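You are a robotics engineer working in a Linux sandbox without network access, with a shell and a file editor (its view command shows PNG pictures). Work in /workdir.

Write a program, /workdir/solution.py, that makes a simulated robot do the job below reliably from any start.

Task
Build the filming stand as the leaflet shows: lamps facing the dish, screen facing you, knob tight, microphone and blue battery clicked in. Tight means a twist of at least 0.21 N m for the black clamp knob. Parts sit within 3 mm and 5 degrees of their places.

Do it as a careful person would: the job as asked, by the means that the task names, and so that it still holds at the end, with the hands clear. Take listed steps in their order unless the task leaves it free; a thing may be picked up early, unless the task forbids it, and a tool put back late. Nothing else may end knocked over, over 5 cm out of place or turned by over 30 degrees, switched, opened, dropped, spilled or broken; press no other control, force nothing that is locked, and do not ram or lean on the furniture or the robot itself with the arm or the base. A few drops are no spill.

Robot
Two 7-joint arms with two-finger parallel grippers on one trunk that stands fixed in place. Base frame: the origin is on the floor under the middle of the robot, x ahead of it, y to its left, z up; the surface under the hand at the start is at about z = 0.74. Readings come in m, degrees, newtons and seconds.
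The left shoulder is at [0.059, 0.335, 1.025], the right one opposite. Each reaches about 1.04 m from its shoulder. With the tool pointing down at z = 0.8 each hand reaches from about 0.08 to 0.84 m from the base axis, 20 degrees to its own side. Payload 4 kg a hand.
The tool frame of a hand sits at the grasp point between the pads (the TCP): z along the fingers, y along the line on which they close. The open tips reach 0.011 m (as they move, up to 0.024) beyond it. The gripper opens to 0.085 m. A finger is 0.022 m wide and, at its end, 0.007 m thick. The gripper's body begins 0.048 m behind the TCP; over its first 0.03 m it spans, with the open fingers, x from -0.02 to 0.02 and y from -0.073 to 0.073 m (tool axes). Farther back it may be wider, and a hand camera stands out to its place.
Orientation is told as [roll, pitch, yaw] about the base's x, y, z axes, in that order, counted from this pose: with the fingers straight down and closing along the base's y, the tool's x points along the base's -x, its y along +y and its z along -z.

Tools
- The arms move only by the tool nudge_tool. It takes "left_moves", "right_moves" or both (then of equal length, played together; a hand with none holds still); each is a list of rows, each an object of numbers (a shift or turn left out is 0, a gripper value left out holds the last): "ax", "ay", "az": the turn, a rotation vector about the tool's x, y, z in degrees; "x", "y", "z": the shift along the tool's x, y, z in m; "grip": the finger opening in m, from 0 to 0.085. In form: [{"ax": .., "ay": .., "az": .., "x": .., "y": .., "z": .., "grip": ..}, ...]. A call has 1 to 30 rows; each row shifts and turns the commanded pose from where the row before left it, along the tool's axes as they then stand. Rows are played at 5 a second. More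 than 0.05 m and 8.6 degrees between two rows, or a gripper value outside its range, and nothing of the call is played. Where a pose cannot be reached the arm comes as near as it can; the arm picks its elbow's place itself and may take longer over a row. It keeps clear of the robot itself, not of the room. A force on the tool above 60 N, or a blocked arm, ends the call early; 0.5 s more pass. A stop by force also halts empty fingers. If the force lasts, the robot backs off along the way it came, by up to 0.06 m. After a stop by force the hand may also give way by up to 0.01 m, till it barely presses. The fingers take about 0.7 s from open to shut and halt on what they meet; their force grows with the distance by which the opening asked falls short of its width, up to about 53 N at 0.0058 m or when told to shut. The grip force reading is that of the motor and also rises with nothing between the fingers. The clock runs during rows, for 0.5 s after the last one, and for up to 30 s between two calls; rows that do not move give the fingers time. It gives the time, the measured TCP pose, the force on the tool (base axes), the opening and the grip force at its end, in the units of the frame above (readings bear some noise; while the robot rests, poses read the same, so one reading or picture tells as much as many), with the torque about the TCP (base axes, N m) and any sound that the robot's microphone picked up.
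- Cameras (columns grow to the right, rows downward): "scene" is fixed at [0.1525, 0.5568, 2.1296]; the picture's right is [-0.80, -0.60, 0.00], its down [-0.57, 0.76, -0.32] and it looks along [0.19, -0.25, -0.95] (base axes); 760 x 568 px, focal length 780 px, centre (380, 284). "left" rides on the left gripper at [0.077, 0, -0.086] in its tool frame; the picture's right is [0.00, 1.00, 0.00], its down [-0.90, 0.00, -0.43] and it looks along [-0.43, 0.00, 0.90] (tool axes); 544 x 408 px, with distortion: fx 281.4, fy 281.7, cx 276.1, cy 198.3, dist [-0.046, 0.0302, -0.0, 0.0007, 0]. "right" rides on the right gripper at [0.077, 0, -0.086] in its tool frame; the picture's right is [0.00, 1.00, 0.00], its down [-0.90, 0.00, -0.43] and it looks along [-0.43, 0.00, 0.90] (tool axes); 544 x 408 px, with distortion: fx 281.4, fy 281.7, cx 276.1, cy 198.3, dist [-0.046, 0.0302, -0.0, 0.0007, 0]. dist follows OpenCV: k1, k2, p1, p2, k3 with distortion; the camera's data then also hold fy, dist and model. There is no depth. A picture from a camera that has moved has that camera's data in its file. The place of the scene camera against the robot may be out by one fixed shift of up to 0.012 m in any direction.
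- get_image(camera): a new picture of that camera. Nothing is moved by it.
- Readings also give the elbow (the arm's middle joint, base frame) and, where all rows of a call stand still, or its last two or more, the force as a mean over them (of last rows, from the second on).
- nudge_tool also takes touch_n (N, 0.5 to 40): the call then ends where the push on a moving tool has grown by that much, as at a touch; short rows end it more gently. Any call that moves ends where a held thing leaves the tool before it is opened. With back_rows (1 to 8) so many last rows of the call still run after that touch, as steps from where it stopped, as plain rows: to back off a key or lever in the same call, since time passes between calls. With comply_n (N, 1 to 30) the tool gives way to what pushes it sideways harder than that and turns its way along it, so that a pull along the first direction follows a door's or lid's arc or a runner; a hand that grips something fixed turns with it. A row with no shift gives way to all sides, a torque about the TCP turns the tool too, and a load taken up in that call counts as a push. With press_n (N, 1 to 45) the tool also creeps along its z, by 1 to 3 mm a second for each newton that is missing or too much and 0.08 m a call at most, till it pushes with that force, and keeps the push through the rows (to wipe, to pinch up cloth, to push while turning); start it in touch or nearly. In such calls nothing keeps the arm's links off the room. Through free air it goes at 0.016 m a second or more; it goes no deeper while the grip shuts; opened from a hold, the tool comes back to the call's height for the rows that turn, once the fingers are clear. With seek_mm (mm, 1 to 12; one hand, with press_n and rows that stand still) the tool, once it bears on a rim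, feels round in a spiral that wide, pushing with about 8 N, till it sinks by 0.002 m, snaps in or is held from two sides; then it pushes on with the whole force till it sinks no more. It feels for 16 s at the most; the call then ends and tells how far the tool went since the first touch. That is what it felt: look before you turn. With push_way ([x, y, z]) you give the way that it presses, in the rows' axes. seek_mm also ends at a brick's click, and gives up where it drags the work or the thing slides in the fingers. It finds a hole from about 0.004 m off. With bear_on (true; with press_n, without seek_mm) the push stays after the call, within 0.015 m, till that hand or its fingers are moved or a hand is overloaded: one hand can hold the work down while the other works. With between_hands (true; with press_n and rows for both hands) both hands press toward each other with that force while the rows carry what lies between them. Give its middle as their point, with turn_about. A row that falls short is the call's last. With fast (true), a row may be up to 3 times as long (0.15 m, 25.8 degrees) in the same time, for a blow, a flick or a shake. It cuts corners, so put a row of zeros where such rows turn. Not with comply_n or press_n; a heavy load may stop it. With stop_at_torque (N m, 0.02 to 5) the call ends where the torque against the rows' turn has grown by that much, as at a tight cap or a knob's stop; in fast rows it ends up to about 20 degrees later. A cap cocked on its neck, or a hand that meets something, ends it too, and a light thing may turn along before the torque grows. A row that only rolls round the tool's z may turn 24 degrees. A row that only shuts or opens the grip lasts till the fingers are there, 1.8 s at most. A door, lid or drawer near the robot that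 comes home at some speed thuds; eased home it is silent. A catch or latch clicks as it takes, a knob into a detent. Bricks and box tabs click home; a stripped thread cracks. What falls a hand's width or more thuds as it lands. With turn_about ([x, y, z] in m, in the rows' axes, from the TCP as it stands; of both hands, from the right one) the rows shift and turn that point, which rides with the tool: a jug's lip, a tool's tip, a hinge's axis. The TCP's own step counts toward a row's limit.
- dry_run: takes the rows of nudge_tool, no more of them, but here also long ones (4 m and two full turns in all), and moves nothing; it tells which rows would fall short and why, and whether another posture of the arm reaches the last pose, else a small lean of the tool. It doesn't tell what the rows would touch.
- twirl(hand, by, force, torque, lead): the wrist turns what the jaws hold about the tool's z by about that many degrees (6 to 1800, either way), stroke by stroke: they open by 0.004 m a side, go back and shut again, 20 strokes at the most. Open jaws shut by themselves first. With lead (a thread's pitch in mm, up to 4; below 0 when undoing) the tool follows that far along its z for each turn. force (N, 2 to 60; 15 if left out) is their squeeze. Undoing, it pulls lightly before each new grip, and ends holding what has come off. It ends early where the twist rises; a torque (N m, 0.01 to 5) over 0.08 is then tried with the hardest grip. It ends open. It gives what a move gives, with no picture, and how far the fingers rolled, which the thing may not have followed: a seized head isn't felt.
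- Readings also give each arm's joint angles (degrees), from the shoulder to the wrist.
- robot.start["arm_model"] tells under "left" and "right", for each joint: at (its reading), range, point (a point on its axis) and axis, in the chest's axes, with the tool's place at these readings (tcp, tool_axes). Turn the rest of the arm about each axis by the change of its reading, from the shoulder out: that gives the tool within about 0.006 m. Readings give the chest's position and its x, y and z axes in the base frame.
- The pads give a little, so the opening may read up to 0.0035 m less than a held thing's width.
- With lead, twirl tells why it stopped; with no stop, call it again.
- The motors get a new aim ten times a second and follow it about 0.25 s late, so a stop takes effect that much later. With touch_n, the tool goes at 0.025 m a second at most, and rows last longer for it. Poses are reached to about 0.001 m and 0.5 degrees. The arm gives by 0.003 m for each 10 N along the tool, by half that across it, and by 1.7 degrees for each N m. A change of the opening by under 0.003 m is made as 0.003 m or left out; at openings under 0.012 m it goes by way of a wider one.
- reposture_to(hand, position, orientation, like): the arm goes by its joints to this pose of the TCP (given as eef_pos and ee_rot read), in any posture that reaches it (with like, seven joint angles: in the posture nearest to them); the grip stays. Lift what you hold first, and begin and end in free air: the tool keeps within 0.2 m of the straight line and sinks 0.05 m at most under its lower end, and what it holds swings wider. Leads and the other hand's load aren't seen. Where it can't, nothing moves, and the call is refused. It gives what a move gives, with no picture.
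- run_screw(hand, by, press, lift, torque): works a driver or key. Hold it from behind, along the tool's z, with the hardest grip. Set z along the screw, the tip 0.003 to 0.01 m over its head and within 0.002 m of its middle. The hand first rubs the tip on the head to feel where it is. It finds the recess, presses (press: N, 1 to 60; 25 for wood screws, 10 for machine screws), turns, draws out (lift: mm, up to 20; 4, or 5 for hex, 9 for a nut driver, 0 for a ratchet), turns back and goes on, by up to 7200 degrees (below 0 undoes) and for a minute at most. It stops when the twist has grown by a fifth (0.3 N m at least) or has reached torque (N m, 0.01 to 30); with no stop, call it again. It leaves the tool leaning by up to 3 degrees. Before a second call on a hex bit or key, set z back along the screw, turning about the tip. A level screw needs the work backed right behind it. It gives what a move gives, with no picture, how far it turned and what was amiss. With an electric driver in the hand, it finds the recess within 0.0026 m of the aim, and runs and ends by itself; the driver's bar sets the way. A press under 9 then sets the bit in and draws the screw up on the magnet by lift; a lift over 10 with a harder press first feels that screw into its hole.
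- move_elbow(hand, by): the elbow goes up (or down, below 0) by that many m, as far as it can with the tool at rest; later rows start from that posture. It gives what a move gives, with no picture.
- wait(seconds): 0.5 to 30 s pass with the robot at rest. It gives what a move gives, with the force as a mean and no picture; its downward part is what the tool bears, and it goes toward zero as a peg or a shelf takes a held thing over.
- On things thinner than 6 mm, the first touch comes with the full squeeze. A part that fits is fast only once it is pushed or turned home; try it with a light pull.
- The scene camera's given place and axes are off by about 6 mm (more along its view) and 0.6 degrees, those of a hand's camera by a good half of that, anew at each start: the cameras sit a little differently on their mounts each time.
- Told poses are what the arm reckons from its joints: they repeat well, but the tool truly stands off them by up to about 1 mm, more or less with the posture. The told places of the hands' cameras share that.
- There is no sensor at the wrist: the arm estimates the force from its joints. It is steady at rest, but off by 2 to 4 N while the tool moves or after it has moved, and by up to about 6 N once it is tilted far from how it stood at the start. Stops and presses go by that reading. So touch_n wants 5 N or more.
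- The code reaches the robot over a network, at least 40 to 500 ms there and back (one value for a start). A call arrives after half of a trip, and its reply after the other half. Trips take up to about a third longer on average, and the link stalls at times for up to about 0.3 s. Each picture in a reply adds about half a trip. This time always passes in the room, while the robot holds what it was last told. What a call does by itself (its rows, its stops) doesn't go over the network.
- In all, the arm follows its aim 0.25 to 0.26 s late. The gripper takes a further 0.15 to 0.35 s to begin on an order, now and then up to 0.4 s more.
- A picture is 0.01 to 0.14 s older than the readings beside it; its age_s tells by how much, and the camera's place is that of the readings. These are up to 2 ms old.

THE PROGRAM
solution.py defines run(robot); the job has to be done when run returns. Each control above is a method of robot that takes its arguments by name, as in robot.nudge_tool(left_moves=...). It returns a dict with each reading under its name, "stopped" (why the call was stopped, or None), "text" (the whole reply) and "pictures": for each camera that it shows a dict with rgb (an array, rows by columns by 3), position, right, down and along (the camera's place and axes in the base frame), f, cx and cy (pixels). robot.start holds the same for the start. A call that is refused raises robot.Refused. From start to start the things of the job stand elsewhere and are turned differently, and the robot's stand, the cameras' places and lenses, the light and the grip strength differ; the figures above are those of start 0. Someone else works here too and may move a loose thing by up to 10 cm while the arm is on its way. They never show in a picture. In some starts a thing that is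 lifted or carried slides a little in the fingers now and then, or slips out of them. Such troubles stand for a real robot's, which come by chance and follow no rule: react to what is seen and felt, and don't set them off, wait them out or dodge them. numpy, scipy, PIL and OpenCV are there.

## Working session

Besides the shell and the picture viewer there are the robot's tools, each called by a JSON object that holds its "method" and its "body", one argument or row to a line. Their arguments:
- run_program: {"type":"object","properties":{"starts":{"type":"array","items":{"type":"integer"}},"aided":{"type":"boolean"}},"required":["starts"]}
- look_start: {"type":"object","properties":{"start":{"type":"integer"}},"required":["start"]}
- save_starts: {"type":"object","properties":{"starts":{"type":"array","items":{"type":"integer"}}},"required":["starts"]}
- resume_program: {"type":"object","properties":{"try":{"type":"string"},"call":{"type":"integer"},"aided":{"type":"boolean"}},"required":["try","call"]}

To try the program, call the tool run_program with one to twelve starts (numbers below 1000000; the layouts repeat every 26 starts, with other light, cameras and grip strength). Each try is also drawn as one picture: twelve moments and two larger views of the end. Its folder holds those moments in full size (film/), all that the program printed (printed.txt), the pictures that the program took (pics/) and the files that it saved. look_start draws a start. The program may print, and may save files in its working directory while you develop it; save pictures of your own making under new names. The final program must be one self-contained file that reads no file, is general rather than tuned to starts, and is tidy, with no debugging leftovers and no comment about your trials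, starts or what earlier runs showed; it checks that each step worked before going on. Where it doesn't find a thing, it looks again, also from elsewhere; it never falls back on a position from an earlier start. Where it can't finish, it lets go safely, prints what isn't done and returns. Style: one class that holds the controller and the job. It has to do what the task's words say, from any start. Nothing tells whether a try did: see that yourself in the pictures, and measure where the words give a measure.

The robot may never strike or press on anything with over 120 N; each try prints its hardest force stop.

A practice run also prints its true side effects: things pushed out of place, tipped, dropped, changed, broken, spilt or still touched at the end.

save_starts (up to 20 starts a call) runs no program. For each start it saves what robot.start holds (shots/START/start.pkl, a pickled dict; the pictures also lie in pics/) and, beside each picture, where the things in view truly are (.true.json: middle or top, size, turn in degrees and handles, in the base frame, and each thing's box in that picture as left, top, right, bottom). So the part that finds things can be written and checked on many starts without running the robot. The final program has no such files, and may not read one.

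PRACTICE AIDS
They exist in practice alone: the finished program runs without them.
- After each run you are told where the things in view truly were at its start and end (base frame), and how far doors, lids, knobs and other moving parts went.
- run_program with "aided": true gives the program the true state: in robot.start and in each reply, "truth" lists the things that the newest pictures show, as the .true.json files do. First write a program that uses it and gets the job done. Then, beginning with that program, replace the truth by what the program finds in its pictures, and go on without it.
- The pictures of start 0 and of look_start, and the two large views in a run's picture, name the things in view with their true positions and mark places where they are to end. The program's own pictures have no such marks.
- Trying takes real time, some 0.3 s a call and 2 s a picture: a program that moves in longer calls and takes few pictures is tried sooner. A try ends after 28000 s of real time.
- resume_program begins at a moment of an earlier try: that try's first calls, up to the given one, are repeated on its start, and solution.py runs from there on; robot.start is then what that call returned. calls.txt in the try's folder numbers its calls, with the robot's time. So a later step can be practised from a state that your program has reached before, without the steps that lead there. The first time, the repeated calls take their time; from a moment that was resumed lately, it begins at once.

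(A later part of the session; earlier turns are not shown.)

```bash
cd /workdir && cat src/d_arm.py
```

```text
# ---------------------------------------------------------------------------------------------
# The hand's shape and the arm's kinematics.
# ---------------------------------------------------------------------------------------------

OPEN = 0.085
DOWN = np.diag([-1.0, 1.0, -1.0])
MOUNT = pose(np.stack([EY, turn(EY, -25.5) @ -EX, turn(EY, -25.5) @ EZ], 1), (0.077, 0, -0.086))


def tip_reach(opening):
    """How far the fingertips stand beyond the TCP at an opening."""
    return 0.011 - 0.044 + np.sqrt(0.0575 ** 2 - (np.asarray(opening) / 2 - 0.0055) ** 2)


def bar(start, end, width, thickness):
    """A box between two points of the tool's y-z plane (millimetres)."""
    start, end = np.array([0, *start]) * MM, np.array([0, *end]) * MM
    return pose(swing(EZ, unit(end - start)), (start + end) / 2), np.array([width * MM, thickness * MM, np.linalg.norm(end - start)]) / 2


def finger_boxes(opening):
    """The two finger ends in the tool frame."""
    gap, tip = opening / MM / 2, tip_reach(opening) / MM
    pads = [block(22, 7, tip - 37.5, tip, 0, side * (gap + 3.5)) for side in (-1, 1)]
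    backs = [block(17, 7, tip - 40, tip - 6, 0, side * (gap + 10)) for side in (-1, 1)]
    return box_set([as_box(b) for b in pads + backs])


def link_boxes(opening):
    """The fingers' links and the palm in the tool frame."""
    gap, tip = opening / MM / 2, tip_reach(opening) / MM
    crank = [np.interp(gap, (0, 20, 42.5), values) for values in ((58, 64, 66), (-66, -80, -96))]
    boxes = [as_box(block(38, 44, -70, -48)), as_box(block(38, 88, -100, -66))]
    for side in np.array([(-1, 1), (1, 1)]):
        boxes += [bar(side * (gap + 8, tip - 41), side * (13, -84), 38, 13),
                  bar(side * (gap + 6, tip - 42), side * (gap + 33, tip - 51), 28, 14),
                  bar(side * (gap + 28, tip - 48), side * crank, 22, 14)]
    return box_set(boxes)


WRIST = box_set([as_box(block(76, 76, -160, -97)), as_box(block(88, 88, -355, -160)), as_box(block(22, 34, -124, -81, -44)),
                 as_box(block(36, 96, -180, -143, 50)), as_box(block(36, 10, -128, -102, 54)),
                 (MOUNT @ at(z=-14), np.array([14, 14, 14]) * MM)])


def hand_boxes(opening):
    return joined([finger_boxes(opening), link_boxes(opening), WRIST])


def make_arm(model, chest):
    """The joints of an arm in the base frame, from the robot's own description of it."""
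    return Record(zero=np.array(model['at']), limits=np.array(model['range']).T,
                  points=apply(chest, model['point']), axes=unit(model['axis']) @ chest[:3, :3].T,
                  tool=chest @ pose(Rotation.from_matrix(np.transpose(model['tool_axes'])).as_matrix(), model['tcp']))


def forward(arm, joints):
    """Tool poses, joint points and joint axes for an (n, 7) array of joint angles."""
    steps = turn(arm.axes, joints - arm.zero)
    r, p = np.eye(3), np.zeros((len(joints), 3))
    points, axes = [], []
    for k in range(7):
        points.append(r @ arm.points[k] + p)
        r = r @ steps[:, k]
        axes.append(r @ arm.axes[k])
        p = points[-1] - r @ arm.points[k]
    return pose(r, p) @ arm.tool, np.stack(points, 1), np.stack(axes, 1)


def joint_step(arm, joints, wanted):
    """The smallest change of the joints toward a tool pose, and what was amiss before it."""
    (now,), (points,), (axes,) = forward(arm, joints[None])
    error = np.r_[wanted[:3, 3] - now[:3, 3], rotation_vector(wanted[:3, :3] @ now[:3, :3].T)]
    jacobian = np.hstack([np.cross(axes, now[:3, 3] - points), axes]).T
    step = jacobian.T @ np.linalg.solve(jacobian @ jacobian.T + 1e-4 * np.eye(6), error)
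    return joints + np.degrees(step), np.abs(error).max()


def followed(arm, joints, poses):
    """The joint angles that the arm would take along the poses, or None if it would fall short."""
    track = [joints]
    low = np.minimum(arm.limits[0] + (5, 5, 5, 14, 5, 3, 8), joints - 0.5)
    high = np.maximum(arm.limits[1] - (5, 5, 5, 3, 5, 3, 8), joints + 0.5)
    for t in poses:
        for _ in range(4):
            joints, amiss = joint_step(arm, joints, t)
            if amiss < 0.004:
                break
        if amiss > 0.004 or (joints < low).any() or (joints > high).any() or np.abs(joints - track[-1]).max() > 45:
            return None
        track.append(joints)
    return np.array(track[1:])


def limb_frames(arm, joints):
    """Frames in the middle of the upper arm and the forearm, with z along them."""
    points = forward(arm, joints)[1]
    start, end = points[:, [1, 3]].reshape(-1, 3), points[:, [3, 5]].reshape(-1, 3)
    along = unit(end - start)
    across = unit(np.cross(along, (0.01, 0.02, 1)))
    return pose(np.stack([across, np.cross(along, across), along], -1), (start + end) / 2).reshape(-1, 2, 4, 4)


LIMBS = [box_set([as_box(block(100, 100, -length / 2, length / 2))]) for length in (500, 400)]


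def strain(arm, tools):
    """How awkward tool poses are for an arm with its elbow up: about 0 if easy, infinite if out of reach."""
    shoulder = arm.points[1]
    upper, fore, hand = np.linalg.norm(np.diff([*arm.points[[1, 3, 5]], arm.tool[:3, 3]], axis=0), axis=1)
    offset = tools[..., :3, 3] - hand * tools[..., :3, 2] - shoulder
    reach, way = np.linalg.norm(offset, axis=-1), unit(offset)
    along = (upper ** 2 - fore ** 2 + reach ** 2) / (2 * reach)
    elbow = along[..., None] * way + np.sqrt(np.maximum(upper ** 2 - along ** 2, 0))[..., None] * unit(EZ - way * way[..., 2:])
    bend = angle_between(offset - elbow, tools[..., :3, 2])
    cost = (np.maximum(reach - 0.66, 0) / 0.04) ** 2 + (np.maximum(0.36 - reach, 0) / 0.06) ** 2
    cost += (np.maximum(bend - 95, 0) / 12) ** 2 + (np.maximum(25 - bend, 0) / 15) ** 2
    feasible = (reach < 0.72) & (np.linalg.norm(offset[..., :2], axis=-1) > 0.2) & (reach > 0.27) & (bend < 112)
    return np.where(feasible & (offset[..., 0] > 0), cost, np.inf)


def straight_way(start, end, step=0.045, turn_step=8.2, long_way=False):
    """Tool poses on the straight way to `end`: z swings the short way round while the tool rolls about it."""
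    tilt = swing(start[:3, 2], end[:3, 2])
    roll = heading(((tilt @ start[:3, :3]).T @ end[:3, :3])[:, 0])
    roll -= 360 * np.sign(roll) * long_way
    shift = end[:3, 3] - start[:3, 3]
    count = int(np.ceil(max(np.linalg.norm(shift) / step, np.hypot(angle_of(tilt), roll) / turn_step, 1e-6)))
    shares = np.arange(1, count + 1) / count
    tilts = Rotation.from_rotvec(shares[:, None] * rotation_vector(tilt)).as_matrix()
    return pose(tilts @ start[:3, :3] @ turn(EZ, shares * roll), start[:3, 3] + shares[:, None] * shift)


def rows_along(start, poses):
    """The rows for nudge_tool that take the tool through the poses."""
    steps = inverse(np.concatenate([start[None], poses[:-1]])) @ poses
    values = np.hstack([steps[:, :3, 3], np.degrees(rotation_vector(steps[:, :3, :3]))])
    return [dict(zip(('x', 'y', 'z', 'ax', 'ay', 'az'), map(float, row))) for row in values]


LIFTS = sorted(itertools.product((0, 0.03, 0.07, 0.12, 0.17, 0.23), repeat=2), key=lambda pair: sum(pair) + 0.3 * max(pair))


def plan_route(arm, joints, start, goal, body, obstacles, margin=0.02):
    """A way up, across and down for the hand's boxes: its corners and the joint angles at its end, or None."""
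    def clear(poses, least):
        return box_gaps(body, poses, obstacles).min() >= least

    @functools.cache
    def corner(end, lift):
        foot = (start, goal)[end]
        inward = unit((arm.points[1] - foot[:3, 3]) * (1, 1, 0))
        tops = shifted(foot, lift * EZ + np.array([0, 0.3, 0.6, 1])[:, None] * lift * inward)
        top = tops[np.argmin(strain(arm, tops) + (0, 1, 2, 3))]
        least = min(box_gaps(body, foot, obstacles)[0] - 2 * MM, 6 * MM)
        free = clear(top, margin) and clear(straight_way(foot, top, 0.02), least)
        return top if free and (not lift or np.isfinite(strain(arm, top))) else None

    for long_way in (False, True):
        misses = 0
        for rise, fall in LIFTS:
            up, over = corner(0, rise), corner(1, fall)
            if up is None or over is None or not clear(straight_way(up, over, 0.025, 8, long_way), margin - 3 * MM):
                continue
            legs = [(start, up, False), (up, over, long_way), (over, goal, False)]
            poses = np.concatenate([straight_way(a, b, 0.05, 15, far) for a, b, far in legs])
            track = followed(arm, joints, poses)
            if track is not None:
                limbs = limb_frames(arm, track)
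                if all(box_gaps(LIMBS[k], limbs[:, k], obstacles).min() > 0.01 for k in (0, 1)):
                    return Record(legs=legs, joints=track[-1])
            misses += 1
            if misses == 2:
                break
    return None


def tool_rotation(yaw, pitch=0, roll=0):
    return turn(EZ, yaw) @ turn(EY, pitch) @ turn(EX, roll) @ DOWN


SIGHT = turn(EY, -12) @ EZ
STANCES = tool_rotation(*np.array(list(itertools.product(range(0, 360, 15), range(-55, 40, 15), (-25, -12, 0, 12, 25)))).T)


def viewpoints(target, distance):
    """Tool poses from which the hand's camera sees a point well clear of the fingers."""
    return pose(STANCES, target - STANCES @ (distance * SIGHT + MOUNT[:3, 3]))
```

```bash
cd /workdir && cat src/d_grasp.py
```

```text
# ---------------------------------------------------------------------------------------------
# Grasps: tool poses in a part's own frame, with the width across the jaws and a cost.
# ---------------------------------------------------------------------------------------------

PLAY = 0.008  # the least by which the jaws are opened beyond a part's width


def gripping_faces(shape):
    """Opposite faces that the jaws can span: a frame with y across them, and the points where both are solid."""
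    for t, half in zip(shape.handles.poses, shape.handles.halves):
        for a in np.nonzero(half < 0.0405)[0]:
            frame, size = t @ pose(np.roll(np.eye(3), a - 1, 0)), np.roll(half, 1 - a)
            counts = np.clip((size / 0.0008).astype(int), 3, 36)
            x, z = np.meshgrid(*[size[k] * ((np.arange(counts[k]) + 0.5) * 2 / counts[k] - 1) for k in (0, 2)])
            points = np.stack([x.ravel(), 0 * x.ravel(), z.ravel()], 1)
            solid = np.all([boxes_hold(shape.solids, apply(frame, points + side * (size[1] - 0.5 * MM) * EY)) for side in (-1, 1)], 0)
            yield Record(frame=frame, width=2 * size[1], points=points[solid], area=4 * size[0] * size[2] / len(points),
                         band=0.010, beyond=0.003, edgewise=size[1] > 4.5 * size.min())
    if shape.folds == ROUND:
        radius, bottom, top = shape.drums[np.argmax(shape.drums[:, 0]), :3]
        points = grid_between((-2 * MM, 0, bottom + 0.5 * MM), (2 * MM, 0, top), (2 * MM, 1, MM)).reshape(-1, 3)
        yield Record(frame=np.eye(4), width=2 * radius, points=points, area=3.5 * MM ** 2, band=0.007, beyond=0.009, edgewise=False)


def face_grasps(face, middle):
    """Rows of tool pose, cost and lever (from the pads' hold to the part's middle) for one pair of faces."""
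    for pitch in range(0, 360, 15):
        r = turn(EY, pitch)
        across, along = face.points @ r[:, 0], face.points @ r[:, 2]
        step = max(0.005, np.ptp(across) / 10)
        count = int((np.ptp(across) / 2 + 0.002) / step)
        for offset in (across.max() + across.min()) / 2 + step * np.arange(-count, count + 1):
            band = np.abs(across - offset) < face.band
            if not band.any():
                continue
            first, extent = along[band].min() - 0.7 * MM, np.ptp(along[band]) + 1.4 * MM
            for depth in np.array([2.8, 6, 8.3, 10.3, 13, 16, 20, 25, 31]) * MM:
                touched = band & (along < first + depth - MM)
                area = touched.sum() * face.area / MM ** 2
                if depth < extent + face.beyond and area > (20 if extent < 0.005 and face.edgewise else 45):
                    hold = face.points[touched].mean(0)
                    cost = 130 / area + 0.5 * ((hold @ r[:, 0] - offset) / 0.008) ** 2 + 3 * face.edgewise
                    for flip in (0, 180):
                        tool = face.frame @ pose(r @ turn(EZ, flip), r @ (offset, 0, first + depth - tip_reach(face.width)))
                        yield tool, cost, (middle - apply(face.frame, hold)) @ tool[:3, :3]


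@functools.cache
def grasps_of(kind):
    """Every way to hold a part in which the hand touches it with the pads alone."""
    shape, columns = SHAPES[kind], []
    for face in gripping_faces(shape):
        rows = list(face_grasps(face, shape.skin.mean(0))) if len(face.points) else []
        if rows:
            poses, costs, levers = map(np.array, zip(*rows))
            free = box_gaps(finger_boxes(face.width + 2 * MM), poses, shape.hull, MM) > 0
            free[free] = box_gaps(joined([link_boxes(face.width), WRIST]), poses[free], shape.hull, 0.006) > 0.005
            count = free.sum()
            columns.append((poses[free], costs[free], levers[free], np.full(count, face.width), np.full(count, face.edgewise)))
    return Record(**dict(zip(('pose', 'cost', 'lever', 'width', 'edgewise'), map(np.concatenate, zip(*columns)))))


def chosen(grasps, which):
    """One grasp, or some, out of a set."""
    return Record(**{name: values[which] for name, values in vars(grasps).items()})


def crowding(widths, tools, ground, others):
    """What it costs that the hand comes near to things at these tool poses; infinite where it would touch."""
    costs = np.full(len(tools), np.inf)
    for width in np.unique(widths):
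        opening = min(width + PLAY, OPEN)
        fingers, body = joined([finger_boxes(width), finger_boxes(opening)]), joined([link_boxes(opening), WRIST])
        index = np.nonzero(widths == width)[0]
        index = index[box_gaps(fingers, tools[index], ground, 2 * MM) > 0.9 * MM]
        gaps = box_gaps(finger_boxes(opening), tools[index], others, 0.007)
        index, gaps = index[gaps > 1.5 * MM], gaps[gaps > 1.5 * MM]
        more = box_gaps(body, tools[index], joined([ground, others]), 0.014)
        costs[index] = np.where(more > 0.004, ((0.007 - gaps) / 0.004) ** 2 + ((0.014 - more) / 0.007) ** 2, np.inf)
    return costs


def grasp_options(arms, grasps, poses, ground, others, steepest, easy_tilt):
    """Tool poses for each grasp of a part at each pose, and for each hand what they cost."""
    tools = poses[None] @ grasps.pose[:, None]
    tilts = angle_between(tools[..., :3, 2], -EZ)
    levers = (tools[..., :2, :3] @ grasps.lever[:, None, :, None])[..., 0]
    shared = (tilts / easy_tilt) ** 2 + 0.5 * np.sum(levers ** 2, -1) / 0.04 ** 2
    costs, g_p = {}, np.nonzero(tilts < steepest)
    for hand, arm in arms.items():
        costs[hand] = np.full(tilts.shape, np.inf)
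        beyond = np.maximum(-tools[..., 1, 3][g_p] * np.sign(arm.points[1, 1]) - 0.1, 0)
        costs[hand][g_p] = shared[g_p] + strain(arm, tools[g_p]) + (beyond / 0.1) ** 2
    g_p = np.nonzero(np.isfinite(np.min(list(costs.values()), 0)))
    near = crowding(grasps.width[g_p[0]], tools[g_p], ground, others)
    for hand in arms:
        costs[hand][g_p] += near
    return Record(tools=tools, costs=costs)


def best_opening(width, tool, others):
    """The opening that leaves the fingers the most room, both to the part and to its neighbours."""
    openings = np.clip(width + np.array([0.022, 0.016, 0.012, PLAY]), 0.014, OPEN)
    room = [min(box_gaps(hand_boxes(opening), tool, others)[0] + MM, (opening - width) / 2) for opening in openings]
    return float(openings[np.argmax(room)])


def passing_pairs(grasps, first, second):
    """Pairs of grasps, from two lists of costs, that two hands can have on a part at once; the cheapest first."""
    a, b = [np.argsort(costs)[:min(np.isfinite(costs).sum(), 500)] for costs in (first, second)]
    i, j = np.nonzero(grasps.pose[a, :3, 2] @ grasps.pose[b, :3, 2].T < 0.3)
    order = np.argsort(first[a[i]] + second[b[j]])[:40000]
    a, b = a[i[order]], b[j[order]]
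    between, gaps = inverse(grasps.pose[a]) @ grasps.pose[b], np.zeros(len(a))
    for widths in np.unique(np.c_[grasps.width[a], grasps.width[b]], axis=0):
        index = np.nonzero((grasps.width[a] == widths[0]) & (grasps.width[b] == widths[1]))[0]
        one, two = [joined([finger_boxes(width), finger_boxes(min(width + 0.014, OPEN))]) for width in widths]
        index = index[box_gaps(some(two, [0, 1, 4, 5]), between[index], some(one, [0, 1, 4, 5]), 0.005) > 0.004][:1200]
        one, two = [hand_boxes(min(width + 0.014, OPEN)) for width in widths]
        gaps[index] = box_gaps(two, between[index], one, 0.012)
    costs = np.where(gaps > 0.004, first[a] + second[b] + ((0.012 - gaps) / 0.006) ** 2, np.inf)
    return [(costs[k], a[k], b[k]) for k in np.argsort(costs)[:12] if np.isfinite(costs[k])]


def loaded_hand(shape, grasp):
    return joined([hand_boxes(grasp.width), placed(shape.hull, inverse(grasp.pose))])


def cleared(body, tool, obstacles, least=0.03):
    """The lowest pose straight above a tool pose at which the body is well clear of the obstacles."""
    tools = shifted(tool, (least + np.arange(0, 0.2, 0.005))[:, None] * EZ)
    free = box_gaps(body, tools, obstacles) > 0.0145
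    return tools[np.argmax(free) if free.any() else -1]


def meeting_poses(arms, grasps, shape, obstacles):
    """Poses of a part, low over the table, at which each hand comes to its grasp from its own side; the best first."""
    r = Rotation.random(1500, 0).as_matrix()
    points = grid_between((0.44, -0.12, 0.9), (0.56, 0.2, 1.11), (0.06, 0.1, 0.07)).reshape(-1, 1, 3)
    poses = pose(r, points - r @ shape.middle).reshape(-1, 4, 4)
    costs = 6 * (poses[:, 2, 3] - TABLE)
    for hand, arm in arms.items():
        tools = poses @ grasps[hand].pose
        costs += strain(arm, tools) + (angle_between(tools[:, :3, 2], (0.4, -np.sign(arm.points[1, 1]), -0.8)) / 30) ** 2
    poses = poses[np.argsort(costs)[:min(np.isfinite(costs).sum(), 600)]]
    for grasp in grasps.values():
        body = joined([loaded_hand(shape, grasp), placed(hand_boxes(OPEN), pose(position=-0.06 * EZ))])
        poses = poses[box_gaps(body, poses @ grasp.pose, obstacles, 0.04) > 0.035]
    return best_distinct(Record(middle=shape.middle, radius=0.1, symmetries=np.eye(4)[None]), poses, -np.arange(len(poses)), 0.07, 6)


def levelled(shape, t):
    """The rotation nearest to that of t in which a shape lies flat."""
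    r = (t @ shape.symmetries)[:, :3, :3]
    k, axis = np.unravel_index(np.argmax(np.abs(r[:, 2]) - 1e-4 * np.arange(len(r))[:, None]), (len(r), 3))
    return swing(r[k, :, axis] * np.sign(r[k, 2, axis]), EZ) @ t[:3, :3]


def base_way(start, target, swing_by, body, fixed, loose, edge):
    """Poses that slide the base to a point and turn it, its back raised over the trays, with the most room."""
    yaw, (x, y) = heading(start[:3, 0]), start[:2, 3]
    count = int(abs(swing_by) / 7.5) + 1
    tilt = 7 if abs(swing_by) > 20 else 0
    stages = [(yaw, 0)] * int(np.linalg.norm(target - (x, y)) / 0.015 + 1) + [(yaw, tilt / 2), (yaw, tilt)]
    stages += [(yaw + swing_by * (k + 1) / count, tilt) for k in range(count)] + [(yaw + swing_by, tilt / 2), (yaw + swing_by, 0)]
    ahead = round((target[0] - x) / 0.01) * 0.01
    places = grid_between((x + min(ahead, 0) - 0.03, y - 0.054, TABLE), (x + max(ahead, 0) + 0.06, y + 0.054, TABLE), (0.01, 0.006, 1)).reshape(-1, 3)
    steps = (np.linalg.norm(places[:, None] - places, axis=-1) / 0.02) ** 2
    away = np.sum((places[:, :2] - target) ** 2, 1) / 0.04 ** 2
    totals, trail = np.where(np.linalg.norm(places[:, :2] - (x, y), axis=1) < MM, 0, np.inf), []

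    @functools.cache
    def stage_costs(yaw, tilt):
        frames = pose(turn(EZ, yaw), places) @ at(y=-100) @ pose(turn(EX, tilt)) @ at(y=100)
        hard, soft = box_gaps(body, frames, fixed, 0.014), box_gaps(body, frames, loose, 0.01)
        front = apply(frames, [(-0.12, -0.1, 0), (0.12, -0.1, 0)])[..., 0].min(1)
        return frames, (60 * (hard < 2 * MM) + ((0.014 - hard) / 0.008) ** 2 + np.minimum((0.01 - soft) / 0.006, 2) ** 2
                        + (np.maximum(edge + 0.008 - front, 0) / 0.006) ** 2 + away * (0.25 if tilt else 0.05))

    for stage in stages:
        frames, costs = stage_costs(*stage)
        trail.append((frames, np.argmin(totals + steps, 1)))
        totals = np.min(totals + steps, 1) + costs
    k, way = np.argmin(totals + 10 * away), []
    cost = totals[k]
    for frames, before in reversed(trail):
        way.append(frames[k])
        k = before[k]
    return cost, np.array(way[::-1])
```

```bash
cd /workdir && sed -n 1,430p src/e_job.py
```

```text
# ---------------------------------------------------------------------------------------------
# The job.
# ---------------------------------------------------------------------------------------------

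def leaflet_step(name, kind, host, seat, depth, clicks=False, press=(0, 0)):
    """A part's seat in its host, how deep it goes in and where on its top it is pushed home (millimetres)."""
    top = SHAPES[kind].corners[:, 2].max()
    return Record(name=name, kind=kind, host=host, seat=seat, depth=depth * MM, clicks=clicks,
                  press=np.array([press[0] * MM, press[1] * MM, top]))


STEPS = [
    leaflet_step('reflector card', 'card', 'base', at(0, 26, 15), 14),
    leaflet_step('dish', 'dish', 'base', at(0, -30, 15), 4),
    leaflet_step('monitor', 'monitor', 'base', at(-78, 72, 15), 20),
    leaflet_step('power bank', 'power bank', 'base', at(78, 72, 15), 20),
    leaflet_step('left stalk', 'stalk', 'base', at(-100, -30, 15), 25),
    leaflet_step('right stalk', 'stalk', 'base', at(100, -30, 15), 25),
    leaflet_step('left lamp', 'head', 'left stalk', at(3, 0, 70, 90), 20),
    leaflet_step('right lamp', 'head', 'right stalk', at(-3, 0, 70, -90), 20),
    leaflet_step('left diffuser', 'diffuser', 'left lamp', at(0, -12.65, 4.5), 45.5),
    leaflet_step('right diffuser', 'diffuser', 'right lamp', at(0, -12.65, 4.5), 45.5),
    leaflet_step('left lamp battery', 'yellow battery', 'left lamp', at(0, 5, 28), 22),
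    leaflet_step('right lamp battery', 'yellow battery', 'right lamp', at(0, 5, 28), 22),
    leaflet_step('column', 'column', 'base', at(0, 70, 15), 50),
    leaflet_step('boom', 'boom', 'column', at(0, -32.5, 146), 24, press=(0, 50)),
    leaflet_step('knob', 'knob', 'boom', at(0, 32.5, 32), 8),
    leaflet_step('microphone', 'microphone', 'boom', at(0, 80.3, 18), 14, clicks=True),
    leaflet_step('camera', 'camera', 'boom', at(0, -67.5, 1.2), 18),
    leaflet_step('windshield', 'windshield', 'microphone', at(0, 0, 34), 26),
    leaflet_step('blue battery', 'blue battery', 'camera', at(0, 0, 25), 22, clicks=True),
]
HOLDERS = [('card', 'grey tray', at(-75, 35, 10)), ('monitor', 'grey tray', at(80, 35, 10)),
           ('column', 'grey tray', at(-105, 115, 10)), ('stalk', 'grey tray', at(-20, 115, 10)),
           ('stalk', 'grey tray', at(40, 115, 10)), ('diffuser', 'beige tray', at(-100, 110, 10)),
           ('diffuser', 'beige tray', at(-10, 110, 10))]
SEARCH_ORDER = ['boom', 'dish', 'windshield', 'yellow battery', 'blue battery', 'monitor', 'head', 'camera',
                'microphone', 'knob', 'card', 'power bank', 'diffuser', 'column', 'stalk']
KNOB_PITCH, KNOB_TWIST = 1.25, 0.36
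FACING_YAW = -90

HANDS = ('left', 'right')
OTHER = {'left': 'right', 'right': 'left'}
SIDE = {'left': 1, 'right': -1}
RESTS = {hand: pose(tool_rotation(90 * side), (0.40, 0.54 * side + 0.04, 1.09)) for hand, side in SIDE.items()}
ROOM = box_set([as_box(block(1100, 2400, 0, TABLE / MM, 750)), as_box(block(500, 1100, 0, 880, -80))])
LYING = spreads(1, 4, 4, 0.6)
SEATED = spreads(0.8, 1.5, 1.5, 0.3)


class StandBuilder:
    """Drives the robot, keeps track of where everything is, and works through the leaflet."""

    def __init__(self, robot):
        self.robot, self.readings = robot, dict(robot.start)
        chest = pose(np.transpose(robot.start['chest axes']), robot.start['chest position'])
        self.arms = {hand: make_arm(robot.start['arm_model'][hand], chest) for hand in HANDS}
        self.tools = {hand: self.read_tool(hand) for hand in HANDS}
        self.told_mounts = {hand: [] for hand in HANDS}
        self.corrections = {hand: np.eye(4) for hand in HANDS}
        self.furniture, self.parts, self.built, self.held = {}, [], {}, {}
        self.unseen = box_set([as_box(block(900, 2000, 0, 975, 700))])
        self.edge = None

    # ----- The robot's state ------------------------------------------------------------------

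    def read_tool(self, hand):
        roll, pitch, yaw = self.readings[f'{hand}_ee_rot']
        return pose(tool_rotation(yaw, pitch, roll), self.readings[f'{hand}_eef_pos'])

    def set_tool(self, hand, tool):
        self.tools[hand] = tool
        if hand in self.held:
            self.held[hand].pose = tool @ inverse(self.held[hand].grasp.pose)

    def joints(self, hand):
        return np.array(self.readings[f'{hand}_joint angles'], float)

    def opening(self, hand):
        return float(np.clip(self.readings[f'{hand}_width'], 0, OPEN))

    def call(self, control, **arguments):
        try:
            reply = getattr(self.robot, control)(**arguments)
        except self.robot.Refused as refusal:
            raise RuntimeError(f'{control} was refused: {refusal}') from refusal
        self.readings.update(reply)
        for hand in HANDS:
            self.set_tool(hand, self.read_tool(hand))
        return reply

    def check_hold(self, hand):
        """Raises if the hand should hold a part and its fingers have shut further than that allows."""
        part = self.held.get(hand)
        if part and self.opening(hand) < max(0.3 * part.grasp.width, part.grasp.width - 0.008):
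            del self.held[hand]
            part.doubtful = True
            raise RuntimeError(f'the {part.kind} slipped out of the {hand} hand')

    # ----- What stands where --------------------------------------------------------------------

    def things(self, *without):
        everything = [*self.furniture.values(), *self.parts]
        return [thing for thing in everything if thing.pose is not None and not any(thing is other for other in without)]

    def known(self, *without):
        return [(thing.shape, thing.pose) for thing in self.things(*without)]

    def scenery(self, *without):
        """The boxes of the ground (table and plates) and of everything that stands on it."""
        ground, others = [ROOM], [self.unseen]
        for thing in self.things(*without):
            boxes = placed(thing.shape.hull, thing.pose)
            plates = int(thing.shape.floor > 0)
            ground.append(some(boxes, slice(plates)))
            others.append(some(boxes, slice(plates, None)))
        return joined(ground), joined(others)

    def arm_boxes(self, hand):
        frames = limb_frames(self.arms[hand], self.joints(hand)[None])[0]
        return joined([placed(hand_boxes(self.opening(hand)), self.tools[hand]), *map(placed, LIMBS, frames)])

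    def obstacles(self, hand):
        return joined([*self.scenery(self.held.get(hand)), self.arm_boxes(OTHER[hand])])

    def body(self, hand):
        """The boxes of the hand and of what it holds, in the tool frame."""
        part = self.held.get(hand)
        return loaded_hand(part.shape, part.grasp) if part else hand_boxes(self.opening(hand))

    def add_part(self, kind, t):
        self.parts.append(Record(kind=kind, shape=SHAPES[kind], pose=t, doubtful=t is None, grasp=None))
        return self.parts[-1]

    def is_loose(self, part):
        return not any(part is other for other in [*self.built.values(), *self.held.values()])

    def move_stand(self, name, t):
        """Notes a new pose for a built part; whatever is built on it goes along."""
        change = t @ inverse(self.built[name].pose)
        for step in STEPS:
            if step.host == name and step.name in self.built:
                self.move_stand(step.name, change @ self.built[step.name].pose)
        self.built[name].pose = t

    # ----- Moving -----------------------------------------------------------------------------

    def play(self, hand, rows, **options):
        """Plays rows for one hand and tells why they were stopped, if they were."""
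        stopped = None
        while rows and not stopped:
            stopped = self.call('nudge_tool', **{f'{hand}_moves': rows[:30]}, **options)['stopped']
            rows = rows[30:]
        self.check_hold(hand)
        return stopped

    def shift_to(self, hand, goal, step=0.02, opening=None):
        """A short straight move through free air."""
        rows = [] if opening is None else [{'grip': opening}]
        stopped = self.play(hand, rows + rows_along(self.tools[hand], straight_way(self.tools[hand], goal, step, 6)) + [{}])
        if stopped:
            raise RuntimeError(f'the {hand} hand was stopped: {stopped}')

    def feel_to(self, hand, goal, force=8):
        """A slow straight move that ends at a touch; tells by how much it fell short."""
        self.play(hand, rows_along(self.tools[hand], straight_way(self.tools[hand], goal, 0.004, 1.5)), touch_n=force)
        return np.linalg.norm(goal[:3, 3] - self.tools[hand][:3, 3])

    def grip(self, hand, opening):
        self.call('nudge_tool', **{f'{hand}_moves': [{'grip': opening}, {}]})

    def let_go(self, hand):
        part = self.held.pop(hand)
        self.grip(hand, best_opening(part.grasp.width, self.tools[hand], self.scenery(part)[1]))

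    def rise(self, hand, least=0.03):
        """Goes straight up until the hand and its load are clear of everything."""
        goal = cleared(self.body(hand), self.tools[hand], joined(self.scenery(self.held.get(hand))), least)
        self.shift_to(hand, goal, 0.012 if hand in self.held else 0.025)

    def route(self, hand, goal):
        return plan_route(self.arms[hand], self.joints(hand), self.tools[hand], goal, self.body(hand), self.obstacles(hand))

    def follow(self, hand, route):
        loaded = hand in self.held
        pace, rows = (0.04, 8.2) if loaded else (0.07, 17), []
        for start, end, long_way in route.legs:
            if np.abs(start - end).max() > 1e-6:
                rows += rows_along(start, straight_way(start, end, *pace, long_way)) + [{}]
        stopped = self.play(hand, rows + [{}], fast=not loaded)
        miss = inverse(route.legs[-1][1]) @ self.tools[hand]
        if stopped or np.linalg.norm(miss[:3, 3]) > 0.012 or angle_of(miss) > 6:
            raise RuntimeError(f'the {hand} hand did not arrive: {stopped or "it fell short"}')

    def travel(self, hand, goal):
        """Takes the hand to a pose clear of things, by way of its resting posture if need be."""
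        route = self.route(hand, goal)
        if route is None:
            self.unwind(hand)
            route = self.route(hand, goal)
        if route is None:
            raise RuntimeError(f'there is no way for the {hand} hand')
        self.follow(hand, route)

    def unwind(self, hand):
        """Brings the arm back to an easy posture at its side."""
        route = self.route(hand, RESTS[hand])
        if route:
            self.follow(hand, route)
        else:
            self.shift_to(hand, shifted(self.tools[hand], max(1.1 - self.tools[hand][2, 3], 0) * EZ), 0.03)
        self.call('reposture_to', hand=hand, position=RESTS[hand][:3, 3].tolist(), orientation=[0, 0, 90 * SIDE[hand]],
                  like=[-25 * SIDE[hand], 20, 0, 85, 0, 75, 45 * SIDE[hand]])
        self.check_hold(hand)

    def rest(self, hand):
        if np.linalg.norm(self.tools[hand][:3, 3] - RESTS[hand][:3, 3]) > 0.03:
            self.travel(hand, RESTS[hand])

    # ----- Looking ----------------------------------------------------------------------------

    def view_of(self, hand, picture):
        told = camera_pose(picture)
        self.told_mounts[hand].append(inverse(self.read_tool(hand)) @ told)
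        mount = np.median(self.told_mounts[hand], 0)
        self.set_tool(hand, told @ inverse(pose(Rotation.from_matrix(mount[:3, :3]).as_matrix(), mount[:3, 3])))
        fingers = placed(joined([finger_boxes(self.opening(hand)), link_boxes(self.opening(hand))]), self.tools[hand])
        return make_view(picture, hand, self.tools[hand], joined([fingers, self.arm_boxes(OTHER[hand])]), self.corrections[hand])

    def look(self, hand):
        return self.view_of(hand, self.robot.get_image(camera=hand)['pictures'][hand])

    def look_at(self, hand, target, distance, sight=-EZ, yaw=None):
        """A list with a view of a point, taken roughly along `sight`; empty if there is no way to take one."""
        if self.opening(hand) < OPEN - 0.005:
            self.grip(hand, OPEN)
        tools = np.concatenate([viewpoints(target, distance * more) for more in (1, 1.25)])
        like = self.tools[hand][:3, :3] if yaw is None else tool_rotation(yaw, -10)
        costs = (0.3 * strain(self.arms[hand], tools) + (angle_between(tools[:, :3, :3] @ SIGHT, sight) / 14) ** 2
                 + (angle_of(like.T @ tools[:, :3, :3]) / (70 if yaw is None else 20)) ** 2 + 2 * (np.arange(len(tools)) >= len(STANCES)))
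        order = np.argsort(costs)[:min(np.isfinite(costs).sum(), 400)]
        for k in order[box_gaps(hand_boxes(OPEN), tools[order], self.obstacles(hand)) > 0.021][:12]:
            route = self.route(hand, tools[k])
            if route:
                self.follow(hand, route)
                return [self.look(hand)]
        return []

    def look_round(self, target, distance, count=3, slant=28):
        """Views of a point from several sides, by the hand on its side."""
        hand = 'left' if target[1] > 0.02 else 'right'
        self.rest(OTHER[hand])
        ways = turn(EZ, CHANCE.uniform(-20, 20) + (np.arange(count) - (count - 1) / 2) * 270 / count) @ turn(EY, -slant) @ -EZ
        return [view for way in ways for view in self.look_at(hand, target, distance, way)]

    def survey(self, offset=0):
        """Views of both trays, of the table round them and of the base."""
        views = []
        for hand, tray in zip(HANDS, (self.furniture['grey tray'], self.furniture['beige tray'])):
            self.rest(OTHER[hand])
            for k in range(4):
                yaw = SIDE[hand] * (90 * k + offset)
                for side in (-1, 1) if k < 2 else (1, -1):
                    views += self.look_at(hand, tray.pose[:3, 3] + 0.02 * EX + side * 0.14 * turn(EZ, yaw) @ EX, 0.35, yaw=yaw)
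                if k < 3:
                    views += self.look_at(hand, self.built['base'].pose[:3, 3], 0.3, yaw=yaw + 20 * SIDE[hand])
        return views

    def work_area(self):
        """Two corners of the part of the table where the kit may lie."""
        trays = np.array([self.furniture[name].pose[:2, 3] for name in ('grey tray', 'beige tray')])
        return np.array([self.edge - 0.02, trays[:, 1].min() - 0.36]), trays.max(0) + (0.33, 0.33)

    def find_furniture(self):
        """Finds the trays, the base and the leaflet from high above, and returns the views."""
        views = [self.view_of(hand, self.robot.start['pictures'][hand]) for hand in HANDS]
        for yaw, pitch, out in ((25, -5, 0.2), (-20, -25, 0.22), (70, -10, 0.3), (0, 5, 0.4)):
            for hand in HANDS:
                self.travel(hand, pose(tool_rotation(SIDE[hand] * (yaw + 25 * (yaw <= 0)), pitch), (0.42, 0.05 + SIDE[hand] * out, 1.14)))
                views.append(self.look(hand))
            if len(views) < 6:
                continue
            for name in ('beige tray', 'grey tray', 'base', 'leaflet'):
                if name not in self.furniture and (name != 'leaflet' or len(self.furniture) == 3):
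                    middle = np.mean([thing.pose[:2, 3] for thing in self.things()] or [0], 0)
                    t = (search_leaflet(views, self.known(), middle + (0.26, 0)) if name == 'leaflet'
                         else search_board(SHAPES[name], views, self.known(), (0.3, -0.7), (0.95, 0.8)))
                    if t is not None:
                        self.furniture[name] = Record(kind=name, shape=SHAPES[name], pose=t, doubtful=False, grasp=None)
            if len(self.furniture) == 4:
                self.built['base'] = self.furniture['base']
                return views
        raise RuntimeError('the trays, the base and the leaflet were not all found')

    def find_everything(self):
        """Surveys the table, calibrates the cameras on the trays and the base, and finds the parts."""
        views = self.find_furniture()
        expected = [(kind, self.furniture[tray].pose @ place) for kind, tray, place in HOLDERS]
        self.unseen = joined([box_set([as_box(block(900, 2000, 0, 865, 700))])] + [placed(SHAPES[kind].hull, t) for kind, t in expected])
        views += self.survey()
        calibrate(views, [self.furniture[name] for name in ('base', 'grey tray', 'beige tray')], self.corrections, self.known()[3:])
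        leaflet, middle = self.furniture['leaflet'], self.built['base'].pose[:3, 3]
        again = search_leaflet(views, self.known(leaflet), leaflet.pose[:2, 3])
        leaflet.pose = leaflet.pose if again is None else again
        self.edge = table_edge(views, (0.2, middle[1] - 0.45), (middle[0], middle[1] + 0.45))
        for kind, tray, place in HOLDERS:
            shape, t = SHAPES[kind], self.furniture[tray].pose @ place
            guesses = scattered(shape, np.array([t, t @ at(yaw=180)]), 100, 0.002, ANYHOW)
            found = best_of(shape, fits_from(shape, guesses, best_views(views, apply(t, shape.middle), 8), self.known(), MM, belief=spreads(1, 3, 2, 0.2)))
            self.add_part(kind, found.pose if is_plausible(found) and pose_distances(shape, found.pose[None], t)[0] < 2.1 * shape.radius else None)
        for kind in SEARCH_ORDER:
            while sum(part.kind == kind for part in self.parts) < sum(step.kind == kind for step in STEPS):
                self.add_part(kind, None)
        missing = sorted((part for part in self.parts if part.pose is None), key=lambda part: SEARCH_ORDER.index(part.kind))
        results = [self.find_in(part, views, *self.work_area()) for part in missing]
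        self.unseen = box_set([])
        for part, found in zip(missing, results):
            if found and not self.is_settled(part, found):
                self.look_closer(part)

    def find_in(self, part, views, low, high):
        """Searches the views for a part between two corners of the table, and notes what comes of it."""
        found = search(part.shape, views, self.known(part), [*low, TABLE + 0.007], [*high, TABLE + 0.007 + min(1.3 * part.shape.radius, 0.05)])
        part.pose, part.doubtful = found and found.pose, not found
        return found

    @staticmethod
    def is_settled(part, found):
        return is_certain(found) and found.lead > 0.25

    def look_closer(self, part):
        """Makes sure of a part's pose from near by."""
        middle = apply(part.pose, part.shape.middle)
        views = self.look_round(middle, 0.17 + part.shape.radius, slant=33)
        if len(views) > 1:
            found = fit_at(part.shape, middle, views, self.known(part))
            again = judged(part.shape, fitted(part.shape, part.pose, views, self.known(part)), views, self.known(part))
            found = max((found, again), key=lambda result: result.evidence)
            good = is_plausible(found) and found.edges > 0.42 and not is_buried(part.shape, found.pose, self.known(part))
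            part.pose, part.doubtful = found.pose if good else None, not good

    def find_again(self, part):
        """Looks for a part that isn't where it was thought to be: first near there, then on the whole table."""
        for attempt in range(0 if part.pose is not None else 1, 3):
            if attempt == 0:
                middle = apply(part.pose, part.shape.middle) * (1, 1, 0) + TABLE * EZ
                part.pose = None
                views, area = self.look_round(middle, 0.32, 4, 22), (middle[:2] - 0.2, middle[:2] + 0.2)
            else:
                views, area = self.survey(25 * attempt), self.work_area()
            found = self.find_in(part, views, *area)
            if found and not self.is_settled(part, found):
                self.look_closer(part)
            if not part.doubtful:
                return
        raise RuntimeError(f'the {part.kind} is nowhere to be seen')

    def see_held(self, hand, view):
        """Measures how the held part sits between the pads."""
        part, tool = self.held[hand], self.tools[hand]
        axes = tool[:3, :3]
        freedom = np.diag([0.0, 1, 0, 1, 0, 1]) @ np.kron(np.eye(2), axes.T)
        belief = spreads(2 if part.kind == 'dish' else 0.5, 2, 1.2, 0.4, axes[:, [2, 0, 1]])
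        found = refitted(part.shape, part.pose, [view], self.known(part), belief, 0.008, freedom, apply(tool, 0.01 * EZ))
        if found.edges < 0.25:
            raise RuntimeError(f'the {part.kind} does not sit in the hand as it should')
        part.pose, part.grasp.pose = found.pose, inverse(found.pose) @ tool

    def see_stand(self, view, host):
        """Measures the base, and the built part that is to take the next one."""
        for name in dict.fromkeys(('base', host)):
            thing = self.built[name]
            belief, freedom = (spreads(0.02, 1, 2, 0.02), ON_TABLE) if name == 'base' else (SEATED, np.diag([0.2, 0.2, 0.3, 1, 1, 0]))
            found = refitted(thing.shape, thing.pose, [view], self.known(thing), belief, 0.003, freedom)
            if found.edges > 0.3 and found.due > 100:
                self.move_stand(name, found.pose)
            elif found.due > 500 and name == 'base':
                thing.doubtful = True
                raise RuntimeError('the base is not where it was')

    def find_base_again(self):
        base = self.built['base']
        middle = base.pose[:3, 3]
        views = self.look_round(middle, 0.36, 3, 22)
        others = [(thing.shape, thing.pose) for thing in self.things() if self.is_loose(thing)]
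        guesses = scattered(base.shape, base.pose[None], 3000, 0.05, np.diag([0, 0, 0.6, 1, 1, 0]))
        found = best_of(base.shape, fits_from(base.shape, guesses, views, others, 0.015, ON_TABLE, STANDING))
        if found.edges < 0.35:
            raise RuntimeError('the base was not found again')
        self.move_stand('base', found.pose)
        base.doubtful = False

    # ----- Planning how to take a part ------------------------------------------------------------

    def can_go(self, hand, part, grasp, tools, obstacles, loaded=False):
        """Whether an arm can come down on each of the tool poses in turn, holding the part from the first on."""
        arm, joints, now = self.arms[hand], self.joints(hand), self.tools[hand]
        carrying = loaded_hand(part.shape, grasp)
        for tool in tools:
            about = obstacles if loaded else joined([obstacles, placed(part.shape.hull, tool @ inverse(grasp.pose))])
            body = carrying if loaded else hand_boxes(OPEN)
            above, after = cleared(body, tool, about), cleared(carrying, tool, obstacles)
            route = plan_route(arm, joints, now, above, body, about)
            down = straight_way(above, tool, 0.01)
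            if route is None or box_gaps(hand_boxes(min(grasp.width + PLAY, OPEN)), down, obstacles).min() < 0.5 * MM:
                return False
            track = followed(arm, route.joints, np.concatenate([down[::3], straight_way(tool, after, 0.03)]))
            if track is None:
                return False
            joints, now, loaded = track[-1], after, True
        return True

    def plan_transfer(self, part, goals, extra, usable=None, without=()):
        """How to get a part to one of the goal poses: with one hand, or by passing it to the other; or None."""
        grasps, (ground, others) = grasps_of(part.kind), self.scenery(part, *without)
        obstacles, starts = joined([ground, others]), part.pose[None]
        if part.shape.folds == ROUND:
            level = np.cross(EZ, part.pose[:3, 2]) + 1e-6 * EY
            starts = nearest_alike(part.shape, part.pose, pose(np.stack([np.cross(level, part.pose[:3, 2]), level, part.pose[:3, 2]], 1))) @ part.shape.symmetries
        picks = grasp_options(self.arms, grasps, starts, ground, others, 70, 45)
        if not any(np.isfinite(costs).any() for costs in picks.costs.values()):
            return None
        places = grasp_options(self.arms, grasps, goals, ground, others, 62, 28)
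        for hand in HANDS:
            picks.costs[hand] += grasps.cost[:, None] + 0.4 * (angle_of(inverse(self.tools[hand]) @ picks.tools) / 180) ** 2
            places.costs[hand] += extra + (0 if usable is None else np.where(usable, 0, np.inf)[:, None])
        passing = None
        for _ in range(40):
```

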